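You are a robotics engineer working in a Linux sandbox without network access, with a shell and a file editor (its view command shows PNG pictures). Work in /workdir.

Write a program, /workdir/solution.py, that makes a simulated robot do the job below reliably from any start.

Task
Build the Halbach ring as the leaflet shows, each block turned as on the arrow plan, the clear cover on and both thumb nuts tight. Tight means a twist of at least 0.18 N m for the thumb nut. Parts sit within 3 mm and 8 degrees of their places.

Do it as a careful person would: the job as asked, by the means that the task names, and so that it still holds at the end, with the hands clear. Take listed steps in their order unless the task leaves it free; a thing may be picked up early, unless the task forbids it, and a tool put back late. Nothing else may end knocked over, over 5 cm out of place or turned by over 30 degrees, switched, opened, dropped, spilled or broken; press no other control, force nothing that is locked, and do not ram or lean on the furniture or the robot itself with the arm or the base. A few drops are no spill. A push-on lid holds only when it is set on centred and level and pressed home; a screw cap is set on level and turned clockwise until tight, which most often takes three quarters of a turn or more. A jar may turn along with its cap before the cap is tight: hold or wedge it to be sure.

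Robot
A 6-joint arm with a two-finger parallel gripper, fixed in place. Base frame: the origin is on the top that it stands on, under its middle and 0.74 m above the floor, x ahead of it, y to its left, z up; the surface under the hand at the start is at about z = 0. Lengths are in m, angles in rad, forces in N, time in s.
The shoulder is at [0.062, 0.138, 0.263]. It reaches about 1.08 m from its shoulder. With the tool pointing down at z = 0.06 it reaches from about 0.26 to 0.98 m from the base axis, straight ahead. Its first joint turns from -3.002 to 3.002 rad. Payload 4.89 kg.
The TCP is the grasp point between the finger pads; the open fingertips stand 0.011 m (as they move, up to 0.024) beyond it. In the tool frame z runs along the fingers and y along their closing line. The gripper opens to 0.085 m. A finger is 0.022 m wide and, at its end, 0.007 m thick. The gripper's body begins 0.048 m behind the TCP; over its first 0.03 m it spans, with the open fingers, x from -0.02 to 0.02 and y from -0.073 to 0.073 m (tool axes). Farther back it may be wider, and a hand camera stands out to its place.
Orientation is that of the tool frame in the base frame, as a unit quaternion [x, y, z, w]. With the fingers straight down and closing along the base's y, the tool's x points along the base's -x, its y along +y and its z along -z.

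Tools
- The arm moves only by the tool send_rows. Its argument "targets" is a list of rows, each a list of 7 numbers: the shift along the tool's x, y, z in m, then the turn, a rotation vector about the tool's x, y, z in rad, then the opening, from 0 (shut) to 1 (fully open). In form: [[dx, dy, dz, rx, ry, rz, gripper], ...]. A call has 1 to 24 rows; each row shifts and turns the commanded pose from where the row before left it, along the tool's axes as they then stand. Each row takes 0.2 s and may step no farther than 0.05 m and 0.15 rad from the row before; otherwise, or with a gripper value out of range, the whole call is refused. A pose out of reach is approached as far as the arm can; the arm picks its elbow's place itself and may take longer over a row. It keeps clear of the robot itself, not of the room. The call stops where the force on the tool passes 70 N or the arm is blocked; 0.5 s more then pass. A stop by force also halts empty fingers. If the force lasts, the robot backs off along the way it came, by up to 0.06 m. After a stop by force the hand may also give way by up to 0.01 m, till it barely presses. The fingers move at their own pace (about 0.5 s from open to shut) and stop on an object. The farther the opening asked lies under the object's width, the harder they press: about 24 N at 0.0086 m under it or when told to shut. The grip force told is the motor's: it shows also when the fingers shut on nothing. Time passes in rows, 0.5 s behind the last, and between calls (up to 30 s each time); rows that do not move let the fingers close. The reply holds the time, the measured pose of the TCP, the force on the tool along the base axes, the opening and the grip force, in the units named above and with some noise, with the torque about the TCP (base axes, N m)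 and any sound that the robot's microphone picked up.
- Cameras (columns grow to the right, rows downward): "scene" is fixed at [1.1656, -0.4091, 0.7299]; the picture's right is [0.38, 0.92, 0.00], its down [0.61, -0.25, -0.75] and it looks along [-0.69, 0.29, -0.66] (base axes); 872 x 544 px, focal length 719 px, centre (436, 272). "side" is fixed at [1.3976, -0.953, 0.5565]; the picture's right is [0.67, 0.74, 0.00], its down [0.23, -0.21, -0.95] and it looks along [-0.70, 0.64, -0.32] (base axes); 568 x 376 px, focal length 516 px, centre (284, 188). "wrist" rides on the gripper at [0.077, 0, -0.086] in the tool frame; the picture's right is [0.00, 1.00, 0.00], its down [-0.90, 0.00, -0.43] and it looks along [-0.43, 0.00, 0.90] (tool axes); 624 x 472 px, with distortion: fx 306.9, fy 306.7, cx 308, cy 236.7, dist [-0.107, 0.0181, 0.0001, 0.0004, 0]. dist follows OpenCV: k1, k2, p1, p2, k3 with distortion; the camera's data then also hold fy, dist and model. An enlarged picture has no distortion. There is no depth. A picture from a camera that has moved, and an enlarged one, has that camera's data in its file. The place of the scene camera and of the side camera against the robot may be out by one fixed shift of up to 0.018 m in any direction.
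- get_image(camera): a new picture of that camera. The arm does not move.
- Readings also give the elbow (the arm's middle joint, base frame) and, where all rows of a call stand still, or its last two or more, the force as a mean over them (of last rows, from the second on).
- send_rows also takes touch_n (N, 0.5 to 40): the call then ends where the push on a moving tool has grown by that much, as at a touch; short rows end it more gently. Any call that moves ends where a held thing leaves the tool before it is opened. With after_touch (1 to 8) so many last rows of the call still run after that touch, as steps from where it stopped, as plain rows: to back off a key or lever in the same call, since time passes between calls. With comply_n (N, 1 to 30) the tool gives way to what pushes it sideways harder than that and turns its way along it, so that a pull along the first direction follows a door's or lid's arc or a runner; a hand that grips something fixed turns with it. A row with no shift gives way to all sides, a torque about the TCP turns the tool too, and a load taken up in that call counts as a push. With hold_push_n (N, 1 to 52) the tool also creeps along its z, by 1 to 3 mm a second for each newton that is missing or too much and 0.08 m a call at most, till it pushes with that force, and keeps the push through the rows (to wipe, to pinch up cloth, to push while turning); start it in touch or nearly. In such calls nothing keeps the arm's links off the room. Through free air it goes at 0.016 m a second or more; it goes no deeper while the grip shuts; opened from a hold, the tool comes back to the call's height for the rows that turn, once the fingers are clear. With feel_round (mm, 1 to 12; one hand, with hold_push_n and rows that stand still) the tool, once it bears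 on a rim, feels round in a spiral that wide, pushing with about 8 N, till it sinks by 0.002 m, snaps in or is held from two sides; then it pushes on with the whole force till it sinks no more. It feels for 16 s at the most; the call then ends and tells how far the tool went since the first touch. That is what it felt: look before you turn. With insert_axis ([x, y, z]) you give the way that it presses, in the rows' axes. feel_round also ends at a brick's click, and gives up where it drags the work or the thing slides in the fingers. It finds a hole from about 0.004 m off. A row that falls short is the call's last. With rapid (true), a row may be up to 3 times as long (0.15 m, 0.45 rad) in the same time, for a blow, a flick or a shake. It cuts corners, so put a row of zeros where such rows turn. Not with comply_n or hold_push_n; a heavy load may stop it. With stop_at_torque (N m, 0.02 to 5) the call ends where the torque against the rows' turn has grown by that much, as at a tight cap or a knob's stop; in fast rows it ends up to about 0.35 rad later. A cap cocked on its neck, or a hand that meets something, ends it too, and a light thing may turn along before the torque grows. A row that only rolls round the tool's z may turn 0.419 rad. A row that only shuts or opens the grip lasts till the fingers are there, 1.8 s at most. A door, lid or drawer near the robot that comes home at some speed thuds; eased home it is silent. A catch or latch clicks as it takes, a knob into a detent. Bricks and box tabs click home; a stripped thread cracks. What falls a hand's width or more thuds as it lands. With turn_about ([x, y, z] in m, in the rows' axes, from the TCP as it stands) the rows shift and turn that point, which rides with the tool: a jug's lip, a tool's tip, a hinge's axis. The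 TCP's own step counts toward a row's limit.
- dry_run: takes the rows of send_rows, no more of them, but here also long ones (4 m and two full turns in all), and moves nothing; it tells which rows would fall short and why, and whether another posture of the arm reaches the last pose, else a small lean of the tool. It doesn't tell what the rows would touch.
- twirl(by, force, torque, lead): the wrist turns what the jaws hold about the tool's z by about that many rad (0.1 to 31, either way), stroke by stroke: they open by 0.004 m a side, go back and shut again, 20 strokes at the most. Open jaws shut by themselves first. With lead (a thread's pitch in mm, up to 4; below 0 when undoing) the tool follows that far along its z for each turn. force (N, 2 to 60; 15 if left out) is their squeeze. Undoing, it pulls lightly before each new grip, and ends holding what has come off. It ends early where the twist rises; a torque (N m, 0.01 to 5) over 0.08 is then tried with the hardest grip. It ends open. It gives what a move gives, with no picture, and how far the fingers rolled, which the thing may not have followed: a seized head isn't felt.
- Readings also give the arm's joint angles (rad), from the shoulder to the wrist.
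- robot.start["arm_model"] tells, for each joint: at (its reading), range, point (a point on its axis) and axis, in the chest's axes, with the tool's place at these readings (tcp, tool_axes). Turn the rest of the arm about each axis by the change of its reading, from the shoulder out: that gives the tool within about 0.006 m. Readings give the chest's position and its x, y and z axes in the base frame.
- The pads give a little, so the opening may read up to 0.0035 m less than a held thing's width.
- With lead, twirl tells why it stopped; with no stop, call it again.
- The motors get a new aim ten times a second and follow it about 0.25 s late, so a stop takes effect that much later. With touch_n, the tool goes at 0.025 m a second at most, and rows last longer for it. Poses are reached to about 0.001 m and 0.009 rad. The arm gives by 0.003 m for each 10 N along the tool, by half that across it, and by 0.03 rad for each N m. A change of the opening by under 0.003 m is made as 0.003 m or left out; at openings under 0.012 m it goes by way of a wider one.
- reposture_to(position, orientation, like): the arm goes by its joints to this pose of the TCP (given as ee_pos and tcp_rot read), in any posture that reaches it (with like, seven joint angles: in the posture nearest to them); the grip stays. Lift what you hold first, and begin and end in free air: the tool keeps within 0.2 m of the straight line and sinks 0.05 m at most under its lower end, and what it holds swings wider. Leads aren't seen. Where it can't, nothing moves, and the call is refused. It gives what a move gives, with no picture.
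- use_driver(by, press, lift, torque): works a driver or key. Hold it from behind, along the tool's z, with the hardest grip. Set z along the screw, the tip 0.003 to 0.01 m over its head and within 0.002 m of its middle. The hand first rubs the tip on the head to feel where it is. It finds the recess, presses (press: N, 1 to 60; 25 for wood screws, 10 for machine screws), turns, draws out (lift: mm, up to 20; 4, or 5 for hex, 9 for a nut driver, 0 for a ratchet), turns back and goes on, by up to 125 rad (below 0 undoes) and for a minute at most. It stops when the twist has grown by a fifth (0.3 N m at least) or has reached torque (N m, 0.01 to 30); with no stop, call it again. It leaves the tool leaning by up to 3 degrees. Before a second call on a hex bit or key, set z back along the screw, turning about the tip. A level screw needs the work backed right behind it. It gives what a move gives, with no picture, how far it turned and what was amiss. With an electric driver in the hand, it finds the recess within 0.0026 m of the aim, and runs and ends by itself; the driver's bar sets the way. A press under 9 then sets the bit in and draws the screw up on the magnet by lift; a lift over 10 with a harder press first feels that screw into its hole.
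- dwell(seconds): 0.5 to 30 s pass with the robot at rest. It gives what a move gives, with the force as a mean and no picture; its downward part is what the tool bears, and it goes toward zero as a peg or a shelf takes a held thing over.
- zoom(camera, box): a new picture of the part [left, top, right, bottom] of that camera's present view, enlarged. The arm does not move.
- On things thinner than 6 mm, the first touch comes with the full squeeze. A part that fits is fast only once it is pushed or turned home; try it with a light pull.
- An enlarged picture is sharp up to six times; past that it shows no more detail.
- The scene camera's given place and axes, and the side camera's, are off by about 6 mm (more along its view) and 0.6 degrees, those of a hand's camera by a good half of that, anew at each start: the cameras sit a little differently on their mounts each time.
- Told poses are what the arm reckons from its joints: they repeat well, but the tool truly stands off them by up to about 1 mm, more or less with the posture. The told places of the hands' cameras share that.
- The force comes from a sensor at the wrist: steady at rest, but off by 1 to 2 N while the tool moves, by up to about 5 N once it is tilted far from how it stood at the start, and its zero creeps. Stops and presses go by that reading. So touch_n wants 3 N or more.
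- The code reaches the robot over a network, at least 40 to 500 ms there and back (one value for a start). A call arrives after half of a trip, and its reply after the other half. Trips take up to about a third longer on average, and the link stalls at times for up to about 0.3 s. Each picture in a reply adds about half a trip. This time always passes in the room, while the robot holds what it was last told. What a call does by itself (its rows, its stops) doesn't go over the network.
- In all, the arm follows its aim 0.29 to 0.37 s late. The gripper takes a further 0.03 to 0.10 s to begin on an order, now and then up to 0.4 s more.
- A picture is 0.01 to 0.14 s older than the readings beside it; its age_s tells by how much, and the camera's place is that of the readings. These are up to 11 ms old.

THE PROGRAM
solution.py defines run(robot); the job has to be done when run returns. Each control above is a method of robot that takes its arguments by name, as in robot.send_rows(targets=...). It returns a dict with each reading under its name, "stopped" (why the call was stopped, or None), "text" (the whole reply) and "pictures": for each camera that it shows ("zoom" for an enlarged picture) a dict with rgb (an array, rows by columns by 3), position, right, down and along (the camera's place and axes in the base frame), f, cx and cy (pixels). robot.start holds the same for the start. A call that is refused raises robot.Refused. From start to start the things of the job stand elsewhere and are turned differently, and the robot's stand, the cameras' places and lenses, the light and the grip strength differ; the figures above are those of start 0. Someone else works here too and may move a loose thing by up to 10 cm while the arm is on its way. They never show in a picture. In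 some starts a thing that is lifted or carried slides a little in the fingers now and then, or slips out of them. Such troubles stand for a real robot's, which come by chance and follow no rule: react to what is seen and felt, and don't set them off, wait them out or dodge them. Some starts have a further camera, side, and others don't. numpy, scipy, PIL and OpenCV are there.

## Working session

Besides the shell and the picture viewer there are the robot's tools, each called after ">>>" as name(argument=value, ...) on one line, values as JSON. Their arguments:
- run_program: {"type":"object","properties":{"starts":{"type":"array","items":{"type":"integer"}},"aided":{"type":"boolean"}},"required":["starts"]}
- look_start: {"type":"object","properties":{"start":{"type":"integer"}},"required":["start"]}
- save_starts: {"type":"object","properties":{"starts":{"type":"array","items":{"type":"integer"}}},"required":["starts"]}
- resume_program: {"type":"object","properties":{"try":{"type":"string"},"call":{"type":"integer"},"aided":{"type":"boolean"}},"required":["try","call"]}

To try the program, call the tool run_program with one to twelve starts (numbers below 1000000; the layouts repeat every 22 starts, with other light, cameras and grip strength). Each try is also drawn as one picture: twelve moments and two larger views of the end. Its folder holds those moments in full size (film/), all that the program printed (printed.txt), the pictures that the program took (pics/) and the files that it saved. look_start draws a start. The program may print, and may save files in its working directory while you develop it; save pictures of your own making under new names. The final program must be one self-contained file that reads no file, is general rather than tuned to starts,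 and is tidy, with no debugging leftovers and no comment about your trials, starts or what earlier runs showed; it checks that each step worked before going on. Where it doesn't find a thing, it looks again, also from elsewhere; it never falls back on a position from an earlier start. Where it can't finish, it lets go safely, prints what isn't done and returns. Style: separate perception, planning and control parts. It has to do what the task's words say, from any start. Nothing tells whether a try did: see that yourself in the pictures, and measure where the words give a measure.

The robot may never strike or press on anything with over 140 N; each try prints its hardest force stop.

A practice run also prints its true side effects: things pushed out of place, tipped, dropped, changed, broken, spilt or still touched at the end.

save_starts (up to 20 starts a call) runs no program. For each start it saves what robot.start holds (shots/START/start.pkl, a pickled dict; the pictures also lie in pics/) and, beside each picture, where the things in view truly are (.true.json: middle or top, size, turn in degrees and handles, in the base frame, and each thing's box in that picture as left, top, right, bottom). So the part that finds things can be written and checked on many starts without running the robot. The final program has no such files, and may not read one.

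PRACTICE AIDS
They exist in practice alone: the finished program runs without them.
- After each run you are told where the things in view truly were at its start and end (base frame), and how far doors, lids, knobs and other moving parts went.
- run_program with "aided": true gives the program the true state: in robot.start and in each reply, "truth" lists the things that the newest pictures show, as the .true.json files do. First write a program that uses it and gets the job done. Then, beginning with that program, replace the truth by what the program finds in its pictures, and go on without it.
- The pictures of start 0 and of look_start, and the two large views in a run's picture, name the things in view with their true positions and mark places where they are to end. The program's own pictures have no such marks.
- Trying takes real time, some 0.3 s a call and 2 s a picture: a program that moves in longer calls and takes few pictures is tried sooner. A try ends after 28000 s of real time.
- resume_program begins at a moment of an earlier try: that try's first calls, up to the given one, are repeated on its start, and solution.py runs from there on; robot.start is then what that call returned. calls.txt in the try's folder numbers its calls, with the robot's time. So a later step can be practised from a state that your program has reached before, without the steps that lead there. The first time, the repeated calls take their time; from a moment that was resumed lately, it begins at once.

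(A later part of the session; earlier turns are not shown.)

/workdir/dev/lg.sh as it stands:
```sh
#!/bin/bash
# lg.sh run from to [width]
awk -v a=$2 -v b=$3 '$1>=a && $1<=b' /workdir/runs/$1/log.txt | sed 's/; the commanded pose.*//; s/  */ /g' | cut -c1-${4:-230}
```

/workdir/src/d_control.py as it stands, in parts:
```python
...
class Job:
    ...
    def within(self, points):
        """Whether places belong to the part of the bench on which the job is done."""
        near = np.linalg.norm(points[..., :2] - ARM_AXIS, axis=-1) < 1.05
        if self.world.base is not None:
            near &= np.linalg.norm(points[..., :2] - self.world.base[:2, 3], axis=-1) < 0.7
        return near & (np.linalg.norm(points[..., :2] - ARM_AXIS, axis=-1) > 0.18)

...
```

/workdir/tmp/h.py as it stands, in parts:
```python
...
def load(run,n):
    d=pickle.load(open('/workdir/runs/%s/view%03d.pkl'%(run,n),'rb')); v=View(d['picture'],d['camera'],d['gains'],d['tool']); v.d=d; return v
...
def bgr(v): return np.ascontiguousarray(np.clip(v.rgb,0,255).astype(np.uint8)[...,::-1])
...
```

```bash
cd /workdir; sed -i 's/axis=-1) > 0.18)/axis=-1) > 0.11)/' src/d_control.py; grep -n "INDUCED\|PRINT\|TRUE" runs/025_start19/log.txt | cut -c1-200 | head -12; n=$(grep "INDUCED" runs/025_start19/log.txt | head -1 | awk '{print $1}'); dev/lg.sh 025_start19 $n $((n+22)) 200; ls runs/025_start19/ | head -80 | tr '\n' ' '
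```

```text
94: 38    52   15 PRINT Setback: the fingers closed to 0.008 m, which is not the block's width.
174: 93   111   22 INDUCED block 10 11 [412.8  89.4 112.8] rel base [  0.02 -56.15 112.8 ]
176: 94   111   22    TRUE {'centre': [0.427, 0.142, 0.031], 'size': [0.02, 0.02, 0.032], 'yaw': -125.0, 'tilt': 43, 'foot_top_z': [0.013, 0.05]}
177: 94   111   22    TRUE {'centre': [0.413, 0.01, 0.03], 'size': [0.02, 0.02, 0.032], 'yaw': 45.0, 'tilt': 0, 'foot_top_z': [0.014, 0.046]}
178: 94   111   22    TRUE {'centre': [0.492, 0.01, 0.03], 'size': [0.02, 0.02, 0.032], 'yaw': -135.0, 'tilt': 0, 'foot_top_z': [0.014, 0.046]}
179: 94   111   22 PRINT Setback: the block slipped out of the fingers.
194:101   119   31 PRINT Setback: there is no way to grasp the block at [0.43 0.15].
462:282   399  126 PRINT Setback: there is no way to grasp the block at [0.43 0.14].
531:338   507  162 PRINT Setback: there is no way to grasp the block at [0.43 0.14].
598:392   620  203 PRINT Setback: there is no way to grasp the block at [0.43 0.14].
665:446   735  243 PRINT Setback: there is no way to grasp the block at [0.43 0.14].
709:472   803  285 PRINT Setback: there is no way to grasp the block at [-0.17 -0.18].
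 93 111 22 send_rows 1 [412.8 89.4 112.8] q7 -0.91 F [0.4, -0.1, 0.4] Tz -0.02 gap 0.0099 0.0 
 93 111 22 INDUCED block 10 11 [412.8 89.4 112.8] rel base [ 0.02 -56.15 112.8 ]
 94 111 22 get_image
 94 111 22 TRUE {'centre': [0.427, 0.142, 0.031], 'size': [0.02, 0.02, 0.032], 'yaw': -125.0, 'tilt': 43, 'foot_top_z': [0.013, 0.05]}
 94 111 22 TRUE {'centre': [0.413, 0.01, 0.03], 'size': [0.02, 0.02, 0.032], 'yaw': 45.0, 'tilt': 0, 'foot_top_z': [0.014, 0.046]}
 94 111 22 TRUE {'centre': [0.492, 0.01, 0.03], 'size': [0.02, 0.02, 0.032], 'yaw': -135.0, 'tilt': 0, 'foot_top_z': [0.014, 0.046]}
 94 111 22 PRINT Setback: the block slipped out of the fingers.
 94 111 22 > recover 
 96 112 22 send_rows 3 [391.4 67.1 239.6] q7 -0.99 F [0.3, -0.5, 0.0] Tz 0.0 gap 0.0853 0.2 
 97 112 22 zoom
 97 112 22 base fit [452.6 49.7 -0.1 y-135.0 t0.0] 0.81
 97 112 22 track_base -> True
 97 112 26 map b(671,128) c(288,-178) b(694,249) b(599,175) b(494,366) b(427,147,z24,t90) b(592,336) n(251,85) n(299,161)
 97 112 26 > fit block
 98 112 27 choose_grasp block[426.6 147.3 24.0 y169.3 t90.0] -> (grasp[426.6 147.3 43.2 y-100.7 t180.0]SHIFT[0.0 0.0 10.0 y0.0 t90.0] n5)
 99 119 27 send_rows 5 [426. 147.3 117.4] q7 -1.35 F [-0.1, -0.1, 0.3] Tz -0.01 gap 0.0441 0.0 
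100 119 27 zoom
100 119 28 map b(671,128) c(288,-178) b(694,249) b(599,175) b(494,366) b(592,336) n(251,85) b(426,147,z24,t90) n(299,160)
101 119 28 zoom
101 119 30 measure_loose block[426.4 146.6 24.0 y0.0 t90.0] [426.6 147.3 24.0 y169.3 t90.0] -> (block[426.7 153.4 10.0 y-126.3 t90.0] 0.3846)
101 119 31 choose_grasp block[426.7 153.4 10.0 y-126.3 t90.0] -> (None None)
101 119 31 PRINT Setback: there is no way to grasp the block at [0.43 0.15].
101 119 31 > recover 
103 125 31 send_rows 3 [415.2 119. 239.7] q7 -1.22 F [-0.1, -0.6, 0.5] Tz -0.03 gap 0.0847 0.0 
104 125 31 zoom
104 125 31 base fit [452.4 49.7 -0.2 y-134.9 t0.0] 0.82
104 125 31 track_base -> True
104 125 35 map c(288,-178) b(694,249) b(494,366) n(251,85) n(299,160) b(426,151,z10,t90) b(671,128) b(598,176) b(591,336)
104 125 35 > fit block
105 125 35 choose_grasp block[598.3 175.7 16.0 y144.3 t0.0] -> (grasp[598.3 175.7 43.3 y-125.7 t180.0] n6)
106 131 35 send_rows 6 [598. 176.3 117.5] q7 -0.87 F [0.0, -0.8, 1.0] Tz -0.01 gap 0.0339 0.1 
107 131 35 zoom
107 131 36 map c(288,-178) b(494,366) n(251,85) n(299,160) b(426,151,z10,t90) b(591,336) b(672,127) b(599,175) b(693,252)
108 131 36 zoom
108 131 36 measure_loose block[598.7 174.8 16.0 y142.2 t0.0] [598.3 175.7 16.0 y144.3 t0.0] -> (block[597.9 174.6 16.0 y144.1 t0.0] 0.9405)
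109 131 36 choose_grasp block[597.9 174.6 16.0 y144.1 t0.0] -> (grasp[597.9 174.6 43.3 y-125.9 t180.0] ([597.8 174.6 118.3 y-125.9 t180.0]))
110 134 36 send_rows 2 [597.6 174.6 71.3] q7 -0.88 F [0.3, -0.5, 0.0] Tz -0.01 gap 0.0339 0.0 
111 136 36 send_rows 8 {'touch_n': 4.0} [597.7 174.4 42.8] q7 -0.87 F [0.0, -0.2, 0.5] Tz 0.0 gap 0.0339 0.1 
112 137 36 send_rows 1 [597.7 174.5 42.8] q7 -0.87 F [-0.2, 0.2, 1.3] Tz -0.01 gap 0.02 28.8 
114 139 36 send_rows 7 [491.6 89.6 113.2] q7 -0.89 F [0.3, -0.7, 0.1] Tz -0.02 gap 0.02 28.2 
115 139 36 zoom
115 139 36 base fit [452.5 49.2 0.0 y-134.9 t0.0] 0.82
115 139 36 track_base -> True
calls.txt film film.png log.txt pics printed.txt solution.py states.pkl view006.pkl view009.pkl view012.pkl view015.pkl view018.pkl view021.pkl view024.pkl view027.pkl view030.pkl view033.pkl view034.pkl view044.pkl view047.pkl view048.pkl view055.pkl view056.pkl view063.pkl view066.pkl view067.pkl view074.pkl view075.pkl view082.pkl view085.pkl view086.pkl view097.pkl view100.pkl view101.pkl view104.pkl view107.pkl view108.pkl view115.pkl view116.pkl view123.pkl view126.pkl view127.pkl view134.pkl view135.pkl view143.pkl view146.pkl view147.pkl view154.pkl view155.pkl view163.pkl view166.pkl view167.pkl view174.pkl view175.pkl view183.pkl view186.pkl view187.pkl view194.pkl view195.pkl view202.pkl view206.pkl view207.pkl view211.pkl view212.pkl view217.pkl view220.pkl view223.pkl view224.pkl view230.pkl view231.pkl view236.pkl view239.pkl view242.pkl view245.pkl view248.pkl view252.pkl view255.pkl view258.pkl view261.pkl 
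```

```bash
cd /workdir/tmp; cat mont.py; cat > q3.py <<'E'
from h import *
ims=[bgr(load('025_start19',n)) for n in (97,100,101)]
cv2.imwrite('o.png',np.concatenate([cv2.resize(i,(624,472)) for i in ims],1))
E
python q3.py; cat ../src/b_see.py | sed -n 1,330p
```

```text
import cv2, numpy as np, sys
def mont(files,cols,w,out):
    ims=[]
    for f in files:
        im=cv2.imread(f) if isinstance(f,str) else f
        h=int(im.shape[0]*w/im.shape[1]); im=cv2.resize(im,(w,h),interpolation=cv2.INTER_AREA if w<im.shape[1] else cv2.INTER_CUBIC)
        if isinstance(f,str): cv2.putText(im,f[-32:],(3,14),0,0.45,(0,255,255),1)
        ims.append(im)
    H=max(i.shape[0] for i in ims)
    ims=[np.pad(i,((0,H-i.shape[0]),(0,0),(0,0))) for i in ims]
    while len(ims)%cols: ims.append(np.zeros_like(ims[0]))
    cv2.imwrite(out,np.vstack([np.hstack(ims[i:i+cols]) for i in range(0,len(ims),cols)]))
if __name__=='__main__':
    mont(sys.argv[4:],int(sys.argv[1]),int(sys.argv[2]),sys.argv[3])
# ======================================================================================
# Perception
# ======================================================================================

def ramp(values, zero, one):
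    return np.clip((values - zero) / (one - zero), 0, 1)


class View:
    """A picture without distortion, its camera's pose, and layers that rate each pixel's colour."""

    def __init__(self, picture, camera, gains=1.0, tool=None):
        self.picture = picture
        self.tool = tool
        self.rgb = (np.asarray(picture["rgb"]) * gains).astype(np.float32)
        self.focal = float(picture["f"])
        self.middle = np.array([picture["cx"], picture["cy"]]) - 0.5
        self.size = np.array(self.rgb.shape[1::-1])
        self.camera = camera

    @property
    def eye(self):
        return self.camera[:3, 3]

    def local(self, points):
        return (points - self.eye) @ self.camera[:3, :3]

    def project(self, points):
        local = self.local(points)
        return local[..., :2] / np.maximum(local[..., 2:], 1e-3) * self.focal + self.middle

    def shows(self, points, border=0):
        pixels = self.project(points)
        return ((pixels >= border) & (pixels <= self.size - 1 - border)).all(-1)

    def scale(self, point):
        """Pixels per metre at a point."""
        return self.focal / max(self.local(point)[2], 1e-3)

    def on_level(self, pixels, z):
        """Where the pixels' rays meet the level z."""
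        flat = (np.asarray(pixels, float) - self.middle) / self.focal
        rays = np.concatenate([flat, np.ones_like(flat[..., :1])], -1) @ self.camera[:3, :3].T
        return self.eye + rays * ((z - self.eye[2]) / np.minimum(rays[..., 2], -1e-3))[..., None]

    def read(self, layer, points, outside=0.0):
        pixels = np.rint(self.project(points))
        inside = np.clip(pixels, 0, self.size - 1)
        index = inside.astype(int)
        return np.where((inside == pixels).all(-1), layer[index[..., 1], index[..., 0]], outside)

    def behind(self, balls):
        """A test for points that lie, in the picture, within the outline of any of the balls."""
        mask = np.zeros(self.rgb.shape[:2], np.uint8)
        for ball in balls:
            if self.local(ball[:3])[2] > 1.5 * ball[3]:
                cv2.circle(mask, np.rint(self.project(ball[:3])).astype(int).tolist(), int(ball[3] * self.scale(ball[:3])) + 1, 1, -1)
        return lambda points: self.read(mask, points) > 0

    @cached_property
    def smooth(self):
        return cv2.GaussianBlur(self.rgb, (0, 0), 0.7)

    @cached_property
    def grain(self):
        return np.median(np.linalg.norm(np.diff(self.smooth[::3], axis=1)[:, ::3], axis=2))

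    @cached_property
    def logs(self):
        return np.moveaxis(np.log(cv2.GaussianBlur(self.rgb, (0, 0), 0.5) + 6), -1, 0)

    @cached_property
    def red(self):
        r, g, b = self.logs
        return ramp(r - g, 0.08, 0.22) * ramp(b - g, -0.4, -0.25)

    @cached_property
    def blue(self):
        r, g, b = self.logs
        return ramp(b - r, 0.17, 0.32) * ramp(b - g, 0.07, 0.18)

    @cached_property
    def painted(self):
        return np.maximum(self.red, self.blue)

    @cached_property
    def unpainted(self):
        return 1 - self.painted

    @cached_property
    def yellow(self):
        r, g, b = self.logs
        return ramp(g - b, 0.3, 0.55) * ramp(r - g, -0.2, -0.05)

    @cached_property
    def glare(self):
        return np.asarray(self.picture["rgb"])[..., :2].min(-1) > 235

    @cached_property
    def dark(self):
        return ramp(self.logs[1] - np.percentile(self.logs[1, ::4, ::4], 70), -0.2, -0.8)

    @cached_property
    def pale(self):
        return (1 - self.dark) * ramp(np.ptp(self.logs, axis=0), 0.55, 0.3)

    @cached_property
    def tint(self):
        r, g, b = self.logs
        return cv2.GaussianBlur(b - 0.75 * g - 0.25 * r, (0, 0), 1.2)


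def told_camera(picture):
    left, _, right = np.linalg.svd(np.column_stack([picture["right"], picture["down"], picture["along"]]))
    return frame(*(left @ right).T, picture["position"])


def blobs(mask, least=12):
    """The pixels of each connected patch of a mask."""
    count, labels, stats, _ = cv2.connectedComponentsWithStats(mask.astype(np.uint8))
    for label in range(1, count):
        left, top, width, height, area = stats[label]
        if area >= least:
            yield np.argwhere(labels[top:top + height, left:left + width] == label)[:, ::-1] + (left, top)


def climb(rate, pose, steps, axes=np.eye(3), halvings=3):
    """Moves a pose uphill on a rating, in ever finer steps; returns the rating and the pose."""
    changes = grid(*[(0, -step, step) if step else (0,) for step in steps])
    best = 0.0
    for halving in range(halvings):
        for _ in range(8):
            poses = nudged(pose, changes / 2 ** halving, axes)
            ratings = rate(poses)
            choice = ratings.argmax()
            best, pose = ratings[choice], poses[choice]
            if choice == 0:
                break
    return best, pose


def best_climb(rate, poses, steps, tries=3, axes=np.eye(3)):
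    """Climbs from the best few of the poses."""
    if len(poses) == 0:
        return 0.0, None
    poses = np.asarray(poses)
    starts = poses[np.argsort(-rate(poses))[:tries]]
    return max((climb(rate, start, steps, axes) for start in starts), key=lambda found: found[0])


# ---- Edge models: rows of a point, the edge's direction there and the normal of its face ----

def loop_edges(corners, normal, per_side=1):
    """Edge samples round a closed line; without a normal, each sample faces outward."""
    corners = np.asarray(corners, float)
    sides = np.roll(corners, -1, 0) - corners
    shares = (np.arange(per_side) + 1) / (per_side + 1)
    points = (corners[:, None] + shares[:, None] * sides[:, None]).reshape(-1, 3)
    along = np.repeat(unit(sides), per_side, 0)
    normals = np.cross(along, Z) if normal is None else np.broadcast_to(normal, points.shape)
    return np.stack([points, along, normals], 1)


def turned_rows(rows, pose):
    """Model rows (a point, then directions) taken through a pose."""
    out = rows @ pose[:3, :3].T
    out[:, 0] += pose[:3, 3]
    return out


def base_edges(open_pockets):
    return np.concatenate([
        loop_edges(circle((0, 0), RING_RADIUS, RING_TOP, 64), Z),
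        loop_edges(circle((0, 0), RING_BORE, RING_TOP, 16), Z),
        loop_edges(rectangle(STRIPE_MIDDLE, STRIPE_HALF, PLATE_TOP), Z, 14),
        loop_edges(rectangle(PLATE_MIDDLE, PLATE_HALF, PLATE_TOP), Z, 14),
        *[loop_edges(rectangle(POCKETS[index], POCKET_HALF, RING_TOP), Z, 4) for index in open_pockets]])


def block_faces():
    """Frame and half sizes of each face of a block, the top first."""
    for turn in (0 * X, np.pi * X, np.pi / 2 * X, -np.pi / 2 * X, np.pi / 2 * Y, -np.pi / 2 * Y):
        face = rigid(turn=turn)
        half = BLOCK_HALF @ abs(face[:3, :3])
        yield face @ level(z=half[2]), half[:2]


def block_edges():
    sides = [turned_rows(loop_edges(rectangle((0, 0), half), Z, 7), face) for face, half in block_faces()]
    return np.concatenate(sides + [loop_edges(np.c_[ARROW, np.full(len(ARROW), BLOCK_HALF[2])], Z, 4)])


def nut_edges():
    def ring(radius, z, outward, upward):
        edges = loop_edges(circle((0, 0), radius, z, 40 if radius > COLLAR_BORE else 20), None)
        edges[:, 2] = unit(outward * edges[:, 2] + upward * Z)
        return edges

    rim = NUT_RADIUS - NUT_KNURL
    step = (COLLAR_TOP + NUT_HALF, COLLAR_RADIUS - rim)
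    return np.concatenate([
        ring(NUT_BORE, NUT_HALF, 0, 1), ring(rim, NUT_HALF, 0, 1), ring(rim, NUT_HALF, 1, 0),
        ring(rim, COLLAR_TOP, 1, 0), ring(rim, COLLAR_TOP, *step), ring(COLLAR_RADIUS, -NUT_HALF, *step),
        ring(COLLAR_RADIUS, -NUT_HALF, 0, -1), ring(COLLAR_BORE, -NUT_HALF, 0, -1)])


def cover_edges():
    outline = cover_outline(96)[0]
    return np.concatenate([
        loop_edges(outline, None),
        loop_edges(outline[::-1] + COVER_THICK * Z, None),
        loop_edges(circle((0, 0), HUB_RADIUS, HUB_TOP, 32), Z),
        loop_edges(circle((0, 0), HUB_BORE, HUB_TOP, 24), Z),
        *[loop_edges(circle(post, COVER_HOLE, COVER_THICK, 12)[::-1], None) for post in POSTS],
        *[loop_edges(circle(post, COVER_HOLE, 0.0, 12), None) for post in POSTS]])


EDGES = {"block": block_edges(), "nut": nut_edges(), "cover": cover_edges()}


def nearest_edges(view, pixels, normals, reach):
    """How far along its normal a clear edge lies from each pixel; NaN where there is none."""
    offsets = np.arange(-np.ceil(reach) - 1, np.ceil(reach) + 1.1, 0.5)
    lines = pixels[:, None] + offsets[:, None] * normals[:, None]
    along = normals[:, None, ::-1] * (1, -1)
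    profile = sum(cv2.remap(view.smooth, (lines + side * along).astype(np.float32), None, cv2.INTER_CUBIC)
                  for side in (-1.5, 0, 1.5)) / 3
    slope = np.linalg.norm(profile[:, 2:] - profile[:, :-2], axis=2)
    before, here, after = slope[:, :-2], slope[:, 1:-1], slope[:, 2:]
    offsets = offsets[2:-2]
    least = np.maximum(1.5 * np.percentile(slope, 20, axis=1, keepdims=True), max(2.0, 2.3 * view.grain))
    peaks = (here >= before) & (here > after) & (here > least)
    rating = peaks * np.sqrt(here) * np.exp(-(offsets / reach) ** 2)
    pick = np.arange(len(pixels)), rating.argmax(1)
    fine = 0.25 * (before - after)[pick] / np.minimum((before - 2 * here + after)[pick], -1e-6)
    return np.where(rating[pick] > 0, offsets[pick[1]] + fine, np.nan)


def facing(view, rows):
    return (unit(view.eye - rows[:, 0]) * rows[:, 2]).sum(1) > 0.05


def fit_edges(view, edges, pose, spread, reach, axes=np.eye(3), hidden=None):
    """Lays an edge model on the picture; returns the pose and the share of edges that were met.

    `spread` tells how far each shift and turn along the axes is expected to go, and `reach`
    how far from the model the first search looks.
    """
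    spread = np.maximum(spread, 1e-7)
    total = np.zeros(6)
    scale = view.scale(pose[:3, 3])
    finest = max(1.5, 0.0004 * scale)
    share = 0.0
    for search in np.geomspace(max(reach * scale, finest), finest, 4)[[0, 0, 1, 2, 3, 3]]:
        rows = turned_rows(edges, pose)
        used = facing(view, rows) & view.shows(rows[:, 0], search + 3)
        if hidden is not None:
            used &= ~hidden(rows[:, 0])
        if used.sum() < 15:
            return pose, 0.0
        pixels = view.project(rows[used, 0])
        normals = unit(view.project(rows[used, 0] + 1e-4 * rows[used, 1]) - pixels)[:, ::-1] * (1, -1)
        offsets = nearest_edges(view, pixels, normals, search)
        met = ~np.isnan(offsets)
        points, normals = rows[used, 0][met], normals[met]
        moved = [view.project(points + 1e-5 * axis) for axis in axes.T]
        moved += [view.project(points + 1e-5 * np.cross(axis, points - pose[:3, 3])) for axis in axes.T]
        slopes = np.stack([((there - pixels[met]) * normals).sum(1) / 1e-5 for there in moved], 1)
        change = np.zeros(6)
        for width in search / np.array([1, 2, 3, 4, 4, 4]):
            weights = 1 / (width ** 2 + (offsets[met] - slopes @ change) ** 2) / 4
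            normal_matrix = (slopes.T * weights) @ slopes + np.diag(spread ** -2)
            change = np.linalg.solve(normal_matrix, slopes.T @ (weights * offsets[met]) - total / spread ** 2)
        total += change
        pose = nudged(pose, change, axes)
        share = (abs(offsets[met] - slopes @ change) < finest / 2).sum() / len(offsets)
    return pose, share


# ---- The base and the two boards: flat prints, matched by their colours ----

def on_face(points):
    return carry(board_face(np.eye(4)), points)


BASE_PRINT = [
    ("yellow", patch(STRIPE_MIDDLE, STRIPE_HALF, PLATE_TOP, (16, 4))),
    ("dark", np.r_[circle((0, 0), 0.076, RING_TOP), circle((0, 0), 0.030, RING_TOP, 16)]),
    ("pale", np.r_[grid((-0.106, 0.106), np.linspace(-0.104, 0.082, 12), [PLATE_TOP]),
                   grid((-0.09, -0.075, 0.075, 0.09), (-0.078, -0.066, 0.066, 0.08), [PLATE_TOP])])]
PLAN_PRINT = [
    ("yellow", on_face(patch(PLAN_STRIPE_MIDDLE, PLAN_STRIPE_HALF, 0.0, (20, 4)))),
    ("dark", on_face(np.r_[circle(PLAN_DISC, 0.028), circle(PLAN_DISC, 0.045)])),
    ("painted", on_face(np.concatenate([
        grid((-0.019, 0.019), (-0.019, 0.019), [0]) + (*PLAN_DISC, 0) + spot
        for spot in PLAN_SQUARE_RADIUS * unit(np.c_[POCKETS, np.zeros(8)])]))),
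    ("pale", on_face(np.r_[circle(PLAN_DISC, 0.016, count=16), circle(PLAN_DISC, 0.124, count=40)]))]
LEAFLET_STRIPES = np.array([np.linspace((*left, 0), (*right, 0), 8) for left, right in (
    ((-0.187, 0.168), (-0.102, 0.154)), ((-0.188, 0.034), (-0.103, 0.021)),
    ((-0.054, 0.047), (0.033, 0.032)), ((0.083, 0.017), (0.183, 0.017)))])
LEAFLET_PRINT = [
    ("yellow", on_face(LEAFLET_STRIPES.reshape(-1, 3))),
    ("dark", on_face(np.concatenate([circle(middle, radius, count=14) for radius in (0.014, 0.028)
                                     for middle in ((-0.135, 0.199), (-0.001, 0.078), (0.133, 0.069))]))),
    ("pale", on_face(np.r_[grid((-0.205, -0.072, -0.064, 0.062, 0.205), np.linspace(0.01, 0.25, 12), [0]),
                           grid(np.linspace(0.03, 0.2, 8), (0.278, 0.297), [0])]))]


def rate_print(view, colours, poses):
    shares = [view.read(getattr(view, layer), carry(poses, points)).mean(-1) for layer, points in colours]
    return np.prod(shares, axis=0) ** (1 / len(shares))


def stripe_guesses(view, offset, half_length):
    """Level poses that put the point `offset` of a thing on a yellow stripe in the picture."""
    guesses = []
    for pixels in blobs(cv2.morphologyEx(view.yellow, cv2.MORPH_CLOSE, np.ones((3, 3))) > 0.5):
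        points = view.on_level(pixels, offset[2])[:, :2]
        middle = points.mean(0)
        axes = np.linalg.eigh(np.cov(points.T))[1]
        width, length = np.ptp(points @ axes, axis=0)
        if 0.06 < length < 2.6 * half_length and width < min(0.08, length / 2):
            slack = max(half_length - length / 2, 0) + 0.01
            for slide, side in itertools.product(np.arange(-slack, slack, 0.007), (1, -1)):
                along = side * axes[:, 1]
                stripe = level(*(middle + slide * along), 0, np.arctan2(along[1], along[0]))
                guesses.append(stripe @ level(-offset[0], -offset[1]))
    return guesses
```

View /workdir/tmp/o.png

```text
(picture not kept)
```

```bash
cd /workdir; sed -n 330,710p src/b_see.py
```

```text
def find_print(view, colours, guesses, tries=3):
    return best_climb(lambda poses: rate_print(view, colours, poses), guesses, (0.005, 0.005, 0, 0, 0, 0.03), tries)


def find_plan(view):
    return find_print(view, PLAN_PRINT, stripe_guesses(view, on_face(np.array([[*PLAN_STRIPE_MIDDLE, 0]]))[0],
                                                       PLAN_STRIPE_HALF[0]))


def find_leaflet(view):
    """Tries each yellow patch in the picture as one of the stripes drawn on the leaflet."""
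    patches = sorted(blobs(cv2.morphologyEx(view.yellow, cv2.MORPH_CLOSE, np.ones((3, 3))) > 0.4, 8), key=len)[-16:]
    yaws = np.arange(72) * np.pi / 36
    guesses = [level(*view.on_level(pixels.mean(0), stripe[2])[:2], 0, yaws) @ level(-stripe[0], -stripe[1])
               for pixels in patches for stripe in on_face(LEAFLET_STRIPES.mean(1))]
    guesses = np.reshape(guesses, (-1, 4, 4))
    facing = ((view.eye - guesses[:, :3, 3]) * board_face(guesses)[:, :3, 2]).sum(1) > 0
    return find_print(view, LEAFLET_PRINT, guesses[facing], tries=6)


def find_base(view, boards):
    guesses = stripe_guesses(view, (*STRIPE_MIDDLE, PLATE_TOP), STRIPE_HALF[0])
    return find_print(view, BASE_PRINT, [pose for pose in guesses if not behind_board(view, boards, pose[:3, 3])])


def grey_gains(view, base):
    """Colour gains under which the base's plate and ring come out grey."""
    points = carry(base, np.concatenate([points for layer, points in BASE_PRINT if layer != "yellow"]))
    colours = np.stack([view.read(view.smooth[..., channel], points) for channel in range(3)], 1)
    colours = colours[(colours.min(1) > 25) & (colours.max(1) < 245)]
    return np.median(colours[:, 1:2] / colours, axis=0) if len(colours) > 10 else np.ones(3)


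def behind_board(view, boards, point, margin=0.0):
    """Whether a point lies on a board's face, or the line of sight to it goes through one."""
    for board, half in boards:
        eye, end = carry(inverse(board_face(board)), np.array([view.eye, point]))
        if abs(end[2]) < margin and abs(end[0]) < half + margin:
            return True
        if eye[2] * end[2] < 0:
            hit = eye + (end - eye) * eye[2] / (eye[2] - end[2])
            if abs(hit[0]) < half + margin and hit[1] < BOARD_LENGTH + margin:
                return True
    return False


def read_plan(view, plan):
    """The arrow's direction in each pocket, and how plainly the least plain one shows."""
    half = grid((0.008, 0.016), (-0.019, -0.016, 0.016, 0.019), [0])
    quarters = np.arange(4) * np.pi / 2
    directions, plainness = [], []
    for spot in PLAN_DISC + PLAN_SQUARE_RADIUS * unit(POCKETS):
        halves = carry(board_face(plan) @ level(*spot, 0, quarters), half)
        rating = view.read(view.red, halves).mean(1) * np.roll(view.read(view.blue, halves).mean(1), 2)
        directions.append(quarters[rating.argmax()])
        plainness.append(np.diff(np.sort(rating))[-1])
    return np.array(directions), min(plainness)


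def calibrate(sightings, mount, base):
    """The hand camera's true pose on the tool, from the base as seen with the tool in several poses.

    Each sighting holds the tool's pose and the base's pose in the camera's frame.
    """
    marks = np.r_[circle((0, 0), RING_RADIUS, RING_TOP, 8), rectangle(STRIPE_MIDDLE, STRIPE_HALF, PLATE_TOP)]

    def bearings(pose):
        points = carry(pose, marks)
        return (points[:, :2] / points[:, 2:]).ravel()

    def solution(values):
        return nudged(mount, values[:6]), nudged(base, [*values[6:8], 0, 0, 0, values[8]])

    def misfit(values):
        new_mount, new_base = solution(values)
        misses = [bearings(inverse(tool @ new_mount) @ new_base) - bearings(seen) for tool, seen in sightings]
        return np.r_[np.concatenate(misses) / 0.002, values[:3] / 0.005, values[3:6] / 0.008]

    result = least_squares(misfit, np.zeros(9), loss="soft_l1", x_scale=0.001)
    return (*solution(result.x), 0.002 * np.median(abs(result.fun[:-6])))


# ---- Blocks and nuts: solids, matched by the colours of their skin ----

@dataclass
class Solid:
    """Skin samples (point and normal, area, colour layer) and the ways in which a part can rest."""
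    rows: np.ndarray
    areas: np.ndarray
    colours: np.ndarray
    layers: tuple
    mask: str
    rests: list
    shiny: bool = False


def block_solid():
    rows, areas, colours = [], [], []
    for index, (face, half) in enumerate(block_faces()):
        points = carry(face, patch((0, 0), half, 0.0, (10, 10) if index == 0 else (6, 6)))
        arrow = [index == 0 and cv2.pointPolygonTest(ARROW.astype(np.float32), tuple(point[:2]), False) > 0
                 for point in points]
        rows.append(np.stack([points, np.broadcast_to(face[:3, 2], points.shape)], 1))
        areas.append(np.full(len(points), 4 * half.prod() / len(points)))
        colours.append(np.where(arrow, 2, points[:, 0] < 0))
    rests = [level(z=np.linalg.norm(face[:3, 3]), yaw=np.arange(24) * np.pi / 12) @ rigid(turn=-turn_of(face))
             for face, _ in block_faces()]
    return Solid(*map(np.concatenate, (rows, areas, colours)), ("red", "blue", "unpainted"), "painted", rests)


def nut_solid():
    profile = np.array([(NUT_BORE, NUT_HALF), (NUT_RADIUS, NUT_HALF), (NUT_RADIUS, COLLAR_TOP), (COLLAR_RADIUS, COLLAR_TOP),
                        (COLLAR_RADIUS, -NUT_HALF), (COLLAR_BORE, -NUT_HALF)])
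    rows, areas = [], []
    around_axis = circle((0, 0), 1, count=20)
    for start, side in zip(profile, np.diff(profile, axis=0)):
        length = np.linalg.norm(side)
        count = round(length / 0.003)
        for radius, z in start + np.outer((np.arange(count) + 0.5) / count, side):
            rows.append(np.stack([radius * around_axis + z * Z, (side[0] * Z - side[1] * around_axis) / length], 1))
            areas.append(np.full(len(around_axis), 2 * np.pi * radius * length / count / len(around_axis)))
    rests = [level(z=[NUT_HALF]), level(z=[NUT_HALF]) @ DOWN,
             level(z=NUT_RADIUS, yaw=np.arange(24) * np.pi / 12) @ rigid(turn=np.pi / 2 * X)]
    areas = np.concatenate(areas)
    return Solid(np.concatenate(rows), areas, np.zeros(len(areas), int), ("yellow",), "yellow", rests, True)


SOLIDS = {"block": block_solid(), "nut": nut_solid()}


def rate_skin(view, solid, poses, hidden=None):
    """For each pose: the area in pixels that has the right colour, and the area whose colour can be told."""
    points = carry(poses, solid.rows[:, 0])
    sight = view.eye - points
    facing = (solid.rows[:, 1] @ np.swapaxes(poses[..., :3, :3], -1, -2) * sight).sum(-1)
    areas = solid.areas * np.maximum(facing, 0) * view.focal ** 2 / np.maximum(view.local(points)[..., 2], 1e-3) ** 3
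    if hidden is not None:
        areas = areas * ~hidden(points)
    right = np.zeros(areas.shape)
    for index, layer in enumerate(solid.layers):
        right[..., solid.colours == index] = view.read(getattr(view, layer), points[..., solid.colours == index, :])
    if solid.shiny:
        areas = areas * np.maximum(right, 1 - 0.8 * view.read(view.glare, points))
    return (areas * right).sum(-1), areas.sum(-1)


def skin_rating(view, solid, hidden=None):
    """A rating that grows with the area a pose explains and falls with the area it gets wrong."""
    def rate(poses):
        right, shown = rate_skin(view, solid, poses, hidden)
        return 2 * right - shown
    return rate


def skin_share(view, kind, pose, hidden):
    right, shown = rate_skin(view, SOLIDS[kind], pose, hidden)
    return right / max(shown, 1e-6)


def below(heights):
    """A test for points that are sunk into the ground."""
    return lambda points: points[..., 2] < heights(points) - 0.001


def wipe(mask, view, points):
    """Clears the outline of a set of points from a mask."""
    if (view.local(points)[:, 2] > 0.01).all():
        outline = cv2.convexHull(view.project(points).astype(np.float32))
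        cv2.fillConvexPoly(mask, np.rint(outline).astype(np.int32), 0)


def outline_of(part):
    return carry(part.pose, 1.15 * EDGES[part.kind][:, 0])


def resting_matches(view, kind, pixel, bench):
    """For each way to rest, the pose that explains the colours round a pixel best; the best of them first."""
    solid = SOLIDS[kind]
    buried = below(bench.ground)
    rate = skin_rating(view, solid, buried)
    spots = np.array([view.on_level(pixel, height) for height in (0.015, 0.035, 0.06)])
    floors = np.unique(bench.ground(spots[:, None] + patch((0, 0), (0.02, 0.02), counts=(4, 4))))
    if floors.max() > 0:
        floors = np.union1d(floors, [PLATE_TOP])
    offsets = level(*grid((-0.004, 0, 0.004), (-0.004, 0, 0.004)).T)
    found = []
    for (index, rest), floor in itertools.product(enumerate(solid.rests), floors):
        spot = view.on_level(pixel, floor + rest[0, 2, 3])
        poses = (level(*spot[:2], floor) @ offsets[:, None] @ rest).reshape(-1, 4, 4)
        rating, pose = best_climb(rate, poses, (0.002, 0.002, 0, 0, 0, 0.1 * (len(rest) > 1)), tries=1)
        found.append((rating * (1.0 if index == 0 else 0.85), pose))
        if kind == "block" and index == floors.max() == 0 and skin_share(view, kind, pose, buried) > 0.9:
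            break
    return [pose for _, pose in sorted(found, key=lambda match: -match[0])]


def find_solids(view, kind, bench, known, within):
    """The blocks or nuts that show, but for the known ones; `within` tells whether a place is worth a look."""
    mask = (getattr(view, SOLIDS[kind].mask) > 0.5).astype(np.uint8)
    for part in known:
        if part.kind == kind:
            wipe(mask, view, outline_of(part))
    if kind == "nut":
        wipe(mask, view, carry(bench.base, rectangle(STRIPE_MIDDLE, np.add(STRIPE_HALF, 0.003), PLATE_TOP)))
    parts = []
    for pixels in sorted(blobs(cv2.morphologyEx(mask, cv2.MORPH_CLOSE, np.ones((5, 5)))), key=len, reverse=True):
        spot = view.on_level(pixels.mean(0), 0.012)
        size = 0.02 * view.scale(spot)
        too_big = len(pixels) > 12 * size ** 2 or kind == "nut" and np.linalg.norm(np.ptp(pixels, axis=0)) > 5 * size
        if too_big or not within(spot) or behind_board(view, bench.board_list(), spot, 0.01):
            continue
        blob = np.zeros(mask.shape, np.float32)
        blob[pixels[:, 1], pixels[:, 0]] = 1
        for _ in range(3):
            if (blob * mask).sum() < 0.35 * size ** 2:
                break
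            pixel = cv2.minMaxLoc(cv2.GaussianBlur(blob * mask, (0, 0), 0.4 * size))[3]
            pose = resting_matches(view, kind, pixel, bench)[0]
            part = Part(kind, pose, np.linalg.norm(pose[:3, 3] - view.eye))
            wipe(mask, view, outline_of(part))
            crowded = view.read(blob * mask, circle(pose[:2, 3], 0.024, pose[2, 3])).mean()
            if skin_share(view, kind, pose, below(bench.ground)) > 0.62 and crowded < (0.1 if kind == "nut" else 0.5):
                parts.append(part)
    return parts


# ---- The cover: a faint blue tint inside its outline ----

def rate_rim(view, inner, outer):
    """Share of the pairs of points where the inner one is a little bluer and about as bright."""
    tint, light = (np.nan_to_num(view.read(layer, inner, np.nan) - view.read(layer, outer, np.nan))
                   for layer in (view.tint, view.logs[1]))
    return (ramp(tint, 0.01, 0.04) * ramp(tint, 0.22, 0.14) * ramp(light, -0.6, -0.35)).mean(-1)


def rate_cover(view, poses, band):
    points, outward = cover_outline()
    points = points + COVER_THICK / 2 * Z
    return rate_rim(view, carry(poses, points - band * outward), carry(poses, points + band * outward))


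def covers_on_table(view, bench, within):
    """Level poses on the table in which the cover's outline encloses a bluer patch."""
    stride = max(4, int(0.012 * view.focal / view.eye[2]))
    spots = view.on_level(grid(*[np.arange(0, size, stride) for size in view.size]), COVER_THICK)
    spots = spots[within(spots)]
    rating = rate_rim(view, *(spots[:, None] + circle((0, 0), radius, count=16) for radius in (0.06, 0.115)))
    for _ in range(8):
        if len(rating) == 0 or rating.max() < 0.25:
            return
        spot = spots[rating.argmax()]
        rating[np.linalg.norm(spots - spot, axis=1) < 0.06] = 0
        if not behind_board(view, bench.board_list(), spot):
            x, y, yaw = grid(*[np.arange(-2, 3) * 0.012] * 2, np.arange(12) * np.pi / 12).T
            pose = best_climb(lambda poses: rate_cover(view, poses, 0.012), level(spot[0] + x, spot[1] + y, 0, yaw),
                              (0.005, 0.005, 0, 0, 0, 0.08), tries=1)[1]
            band = max(0.003, 2.5 / view.scale(spot))
            yield climb(lambda poses: rate_cover(view, poses, band), pose, (0.003, 0.003, 0, 0, 0, 0.04))


def settled_covers(bench):
    """The poses in which the cover can come to rest on the base or leaning on it."""
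    x, y, yaw = grid(*[np.arange(-14, 15) * 0.015] * 2, np.arange(12) * np.pi / 12).T
    inner = patch((0, 0), (0.108, 0.072), counts=(18, 12))
    underside = np.r_[cover_outline(24)[0], inner[footprint(Part("cover", np.eye(4)), inner)]]
    heights = bench.ground(carry(bench.base @ level(x, y, 0, yaw), underside)).astype(np.float32)
    slopes = grid(*[np.arange(-6, 7) * 0.08] * 2)
    lifts = np.array([(heights - rise).max(1) for rise in (slopes @ underside[:, :2].T).astype(np.float32)])
    lean = np.cross(Z, np.c_[-slopes[lifts.argmin(0)], np.zeros(len(x))])
    return (bench.base @ level(x, y, lifts.min(0), yaw) @ rigid(turn=lean))[heights.max(1) > 0]


def covers_on_base(view, bench):
    """The best few of the cover's resting poses at the base, each fitted freely to the picture."""
    poses = settled_covers(bench)
    rating = rate_cover(view, poses, 0.009)
    for _ in range(6):
        pose = poses[rating.argmax()]
        if rating.max() < 0.25:
            return
        rating[(across(poses, pose) < 0.025) & (abs(poses[:, :3, 0] @ pose[:3, 0]) > 0.9)] = 0
        for band, step in ((0.007, 0.006), (0.0035, 0.003)):
            pose = climb(lambda poses: rate_cover(view, poses, band), pose, step * np.array([1, 1, 1, 10, 10, 10]), halvings=2)[1]
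        for reach in (0.006, 0.003):
            pose, share = fit_edges(view, EDGES["cover"], pose, (0.01, 0.01, 0.01, 0.1, 0.1, 0.1), reach)
        yield (share + rate_cover(view, pose, 0.003)) / 2, pose


def find_cover(view, bench, within):
    """The cover, where it lies on the table or, once it has been lifted, on the base; else None."""
    found = list(covers_on_table(view, bench, within))
    if bench.cover_lifted and view.shows(bench.base[:3, 3]):
        found = [match for match in found if not bench.on_base(Part("cover", match[1]))] + list(covers_on_base(view, bench))
    rating, pose = max(found, key=lambda match: match[0], default=(0.0, None))
    return Part("cover", pose, np.linalg.norm(pose[:3, 3] - view.eye)) if rating > 0.55 else None


# ---- Close measurements ----

ON_TABLE = (0.003, 0.003, 0.0002, 0.002, 0.002, 0.1)
ANYHOW = (0.003, 0.003, 0.003, 0.1, 0.1, 0.1)
IN_HAND = {"block": (0.003, 0.0005, 0.003, 0.01, 0.1, 0.02), "nut": (0.003, 0.0005, 0.003, 0.01, 0.05, 0.0),
           "cover": (0.003, 0.0005, 0.003, 0.02, 0.1, 0.1)}


def either_way_up(kind, pose):
    """A pose, and for a block or nut also the one that differs from it in small features only."""
    return [pose] if kind == "cover" else [pose, pose @ DOWN]


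def support(view, kind, pose, share):
    """The edges that a fit has met, less those that it has missed, as a share of all the part's edges."""
    return (2 * share - 1) * facing(view, turned_rows(EDGES[kind], pose)).mean()


def measure_loose(view, part, earlier, bench):
    """A closer fit of a part that was found in the picture, and the share of its edges that were met.

    Where the picture does not tell which way up the part is, the earlier pose decides.
    """
    buried = below(bench.ground)

    def fit(start, spread, reach):
        pose, share = fit_edges(view, EDGES[part.kind], start, spread, reach, hidden=buried)
        colours = 1.0 if part.kind == "cover" else skin_share(view, part.kind, pose, buried)
        leaning = 0.04 * (pose[:3, 2] @ earlier[:3, 2] > 0.8) - 0.15 * (spread is ANYHOW)
        return support(view, part.kind, pose, share) + 0.5 * colours + leaning, pose, share

    starts = either_way_up(part.kind, part.pose) + [earlier]
    fits = [fit(start, ON_TABLE, reach) for start in starts for reach in (0.002, 0.004)]
    if max(share for _, _, share in fits) < 0.7:
        if part.kind != "cover":
            for match in resting_matches(view, part.kind, view.project(part.pose[:3, 3]), bench)[:4]:
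                starts += either_way_up(part.kind, match)
        fits += [fit(start, spread, 0.004) for start in starts for spread in (ON_TABLE, ANYHOW)]
    _, pose, share = max(fits, key=lambda found: found[0])
    return Part(part.kind, pose, np.linalg.norm(pose[:3, 3] - view.eye)), share


def measure_held(view, held, hidden):
    """Where a part sits in the tool's frame, and the share of its edges that were met."""
    axes = view.tool[:3, :3]
    expected = view.tool @ held.pose
    is_cover = held.kind == "cover"

    def fit(pose, reach=0.0015):
        return fit_edges(view, EDGES[held.kind], pose, IN_HAND[held.kind], reach, axes, hidden if is_cover else None)

    fits = [fit(start, reach) for start in either_way_up(held.kind, expected) for reach in (0.0015, 0.003)]
    if max(share for _, share in fits) < 0.7:
        shifts = np.arange(-3, 4) * 0.003
        turns = np.arange(-3, 4) * 0.1
        rate = (lambda poses: rate_cover(view, poses, 0.0025)) if is_cover else skin_rating(view, SOLIDS[held.kind])
        poses = nudged(expected, grid(shifts, [0], shifts, [0], turns, turns[1:-1] / 2 if is_cover else [0]), axes)
        for start in (expected, *poses[np.argsort(-rate(poses))[:3]]):
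            match = climb(rate, start, (0.002, 0, 0.002, 0, 0.05, 0.02 * is_cover), axes)[1]
            fits += [fit(pose) for pose in either_way_up(held.kind, match)]
    pose, share = max(fits, key=lambda found: support(view, held.kind, *found))
    return inverse(view.tool) @ pose, share


def measure_seated(view, kind, seat, base, hidden):
    """Where a part stands that should be in a seat, and whether it shows there at all."""
    buried = below(lambda points: base_height(base, points))
    spread = (0.001, 0.001, 0.003, 0.03, 0.03, 0.03 * (kind != "nut"))
    pose, share = fit_edges(view, EDGES[kind], seat, spread, 0.002, hidden=lambda points: buried(points) | hidden(points))
    if kind == "cover":
        return pose, share > 0.3 and rate_cover(view, pose, 0.003) > 0.35
    top = HULLS[kind][:, 2].max() - 1e-4
    colours = skin_share(view, kind, pose, lambda points: hidden(points) | (carry(inverse(pose), points)[..., 2] < top))
    return pose, share > 0.3 and colours > 0.75 or kind == "nut" and share > 0.55
```

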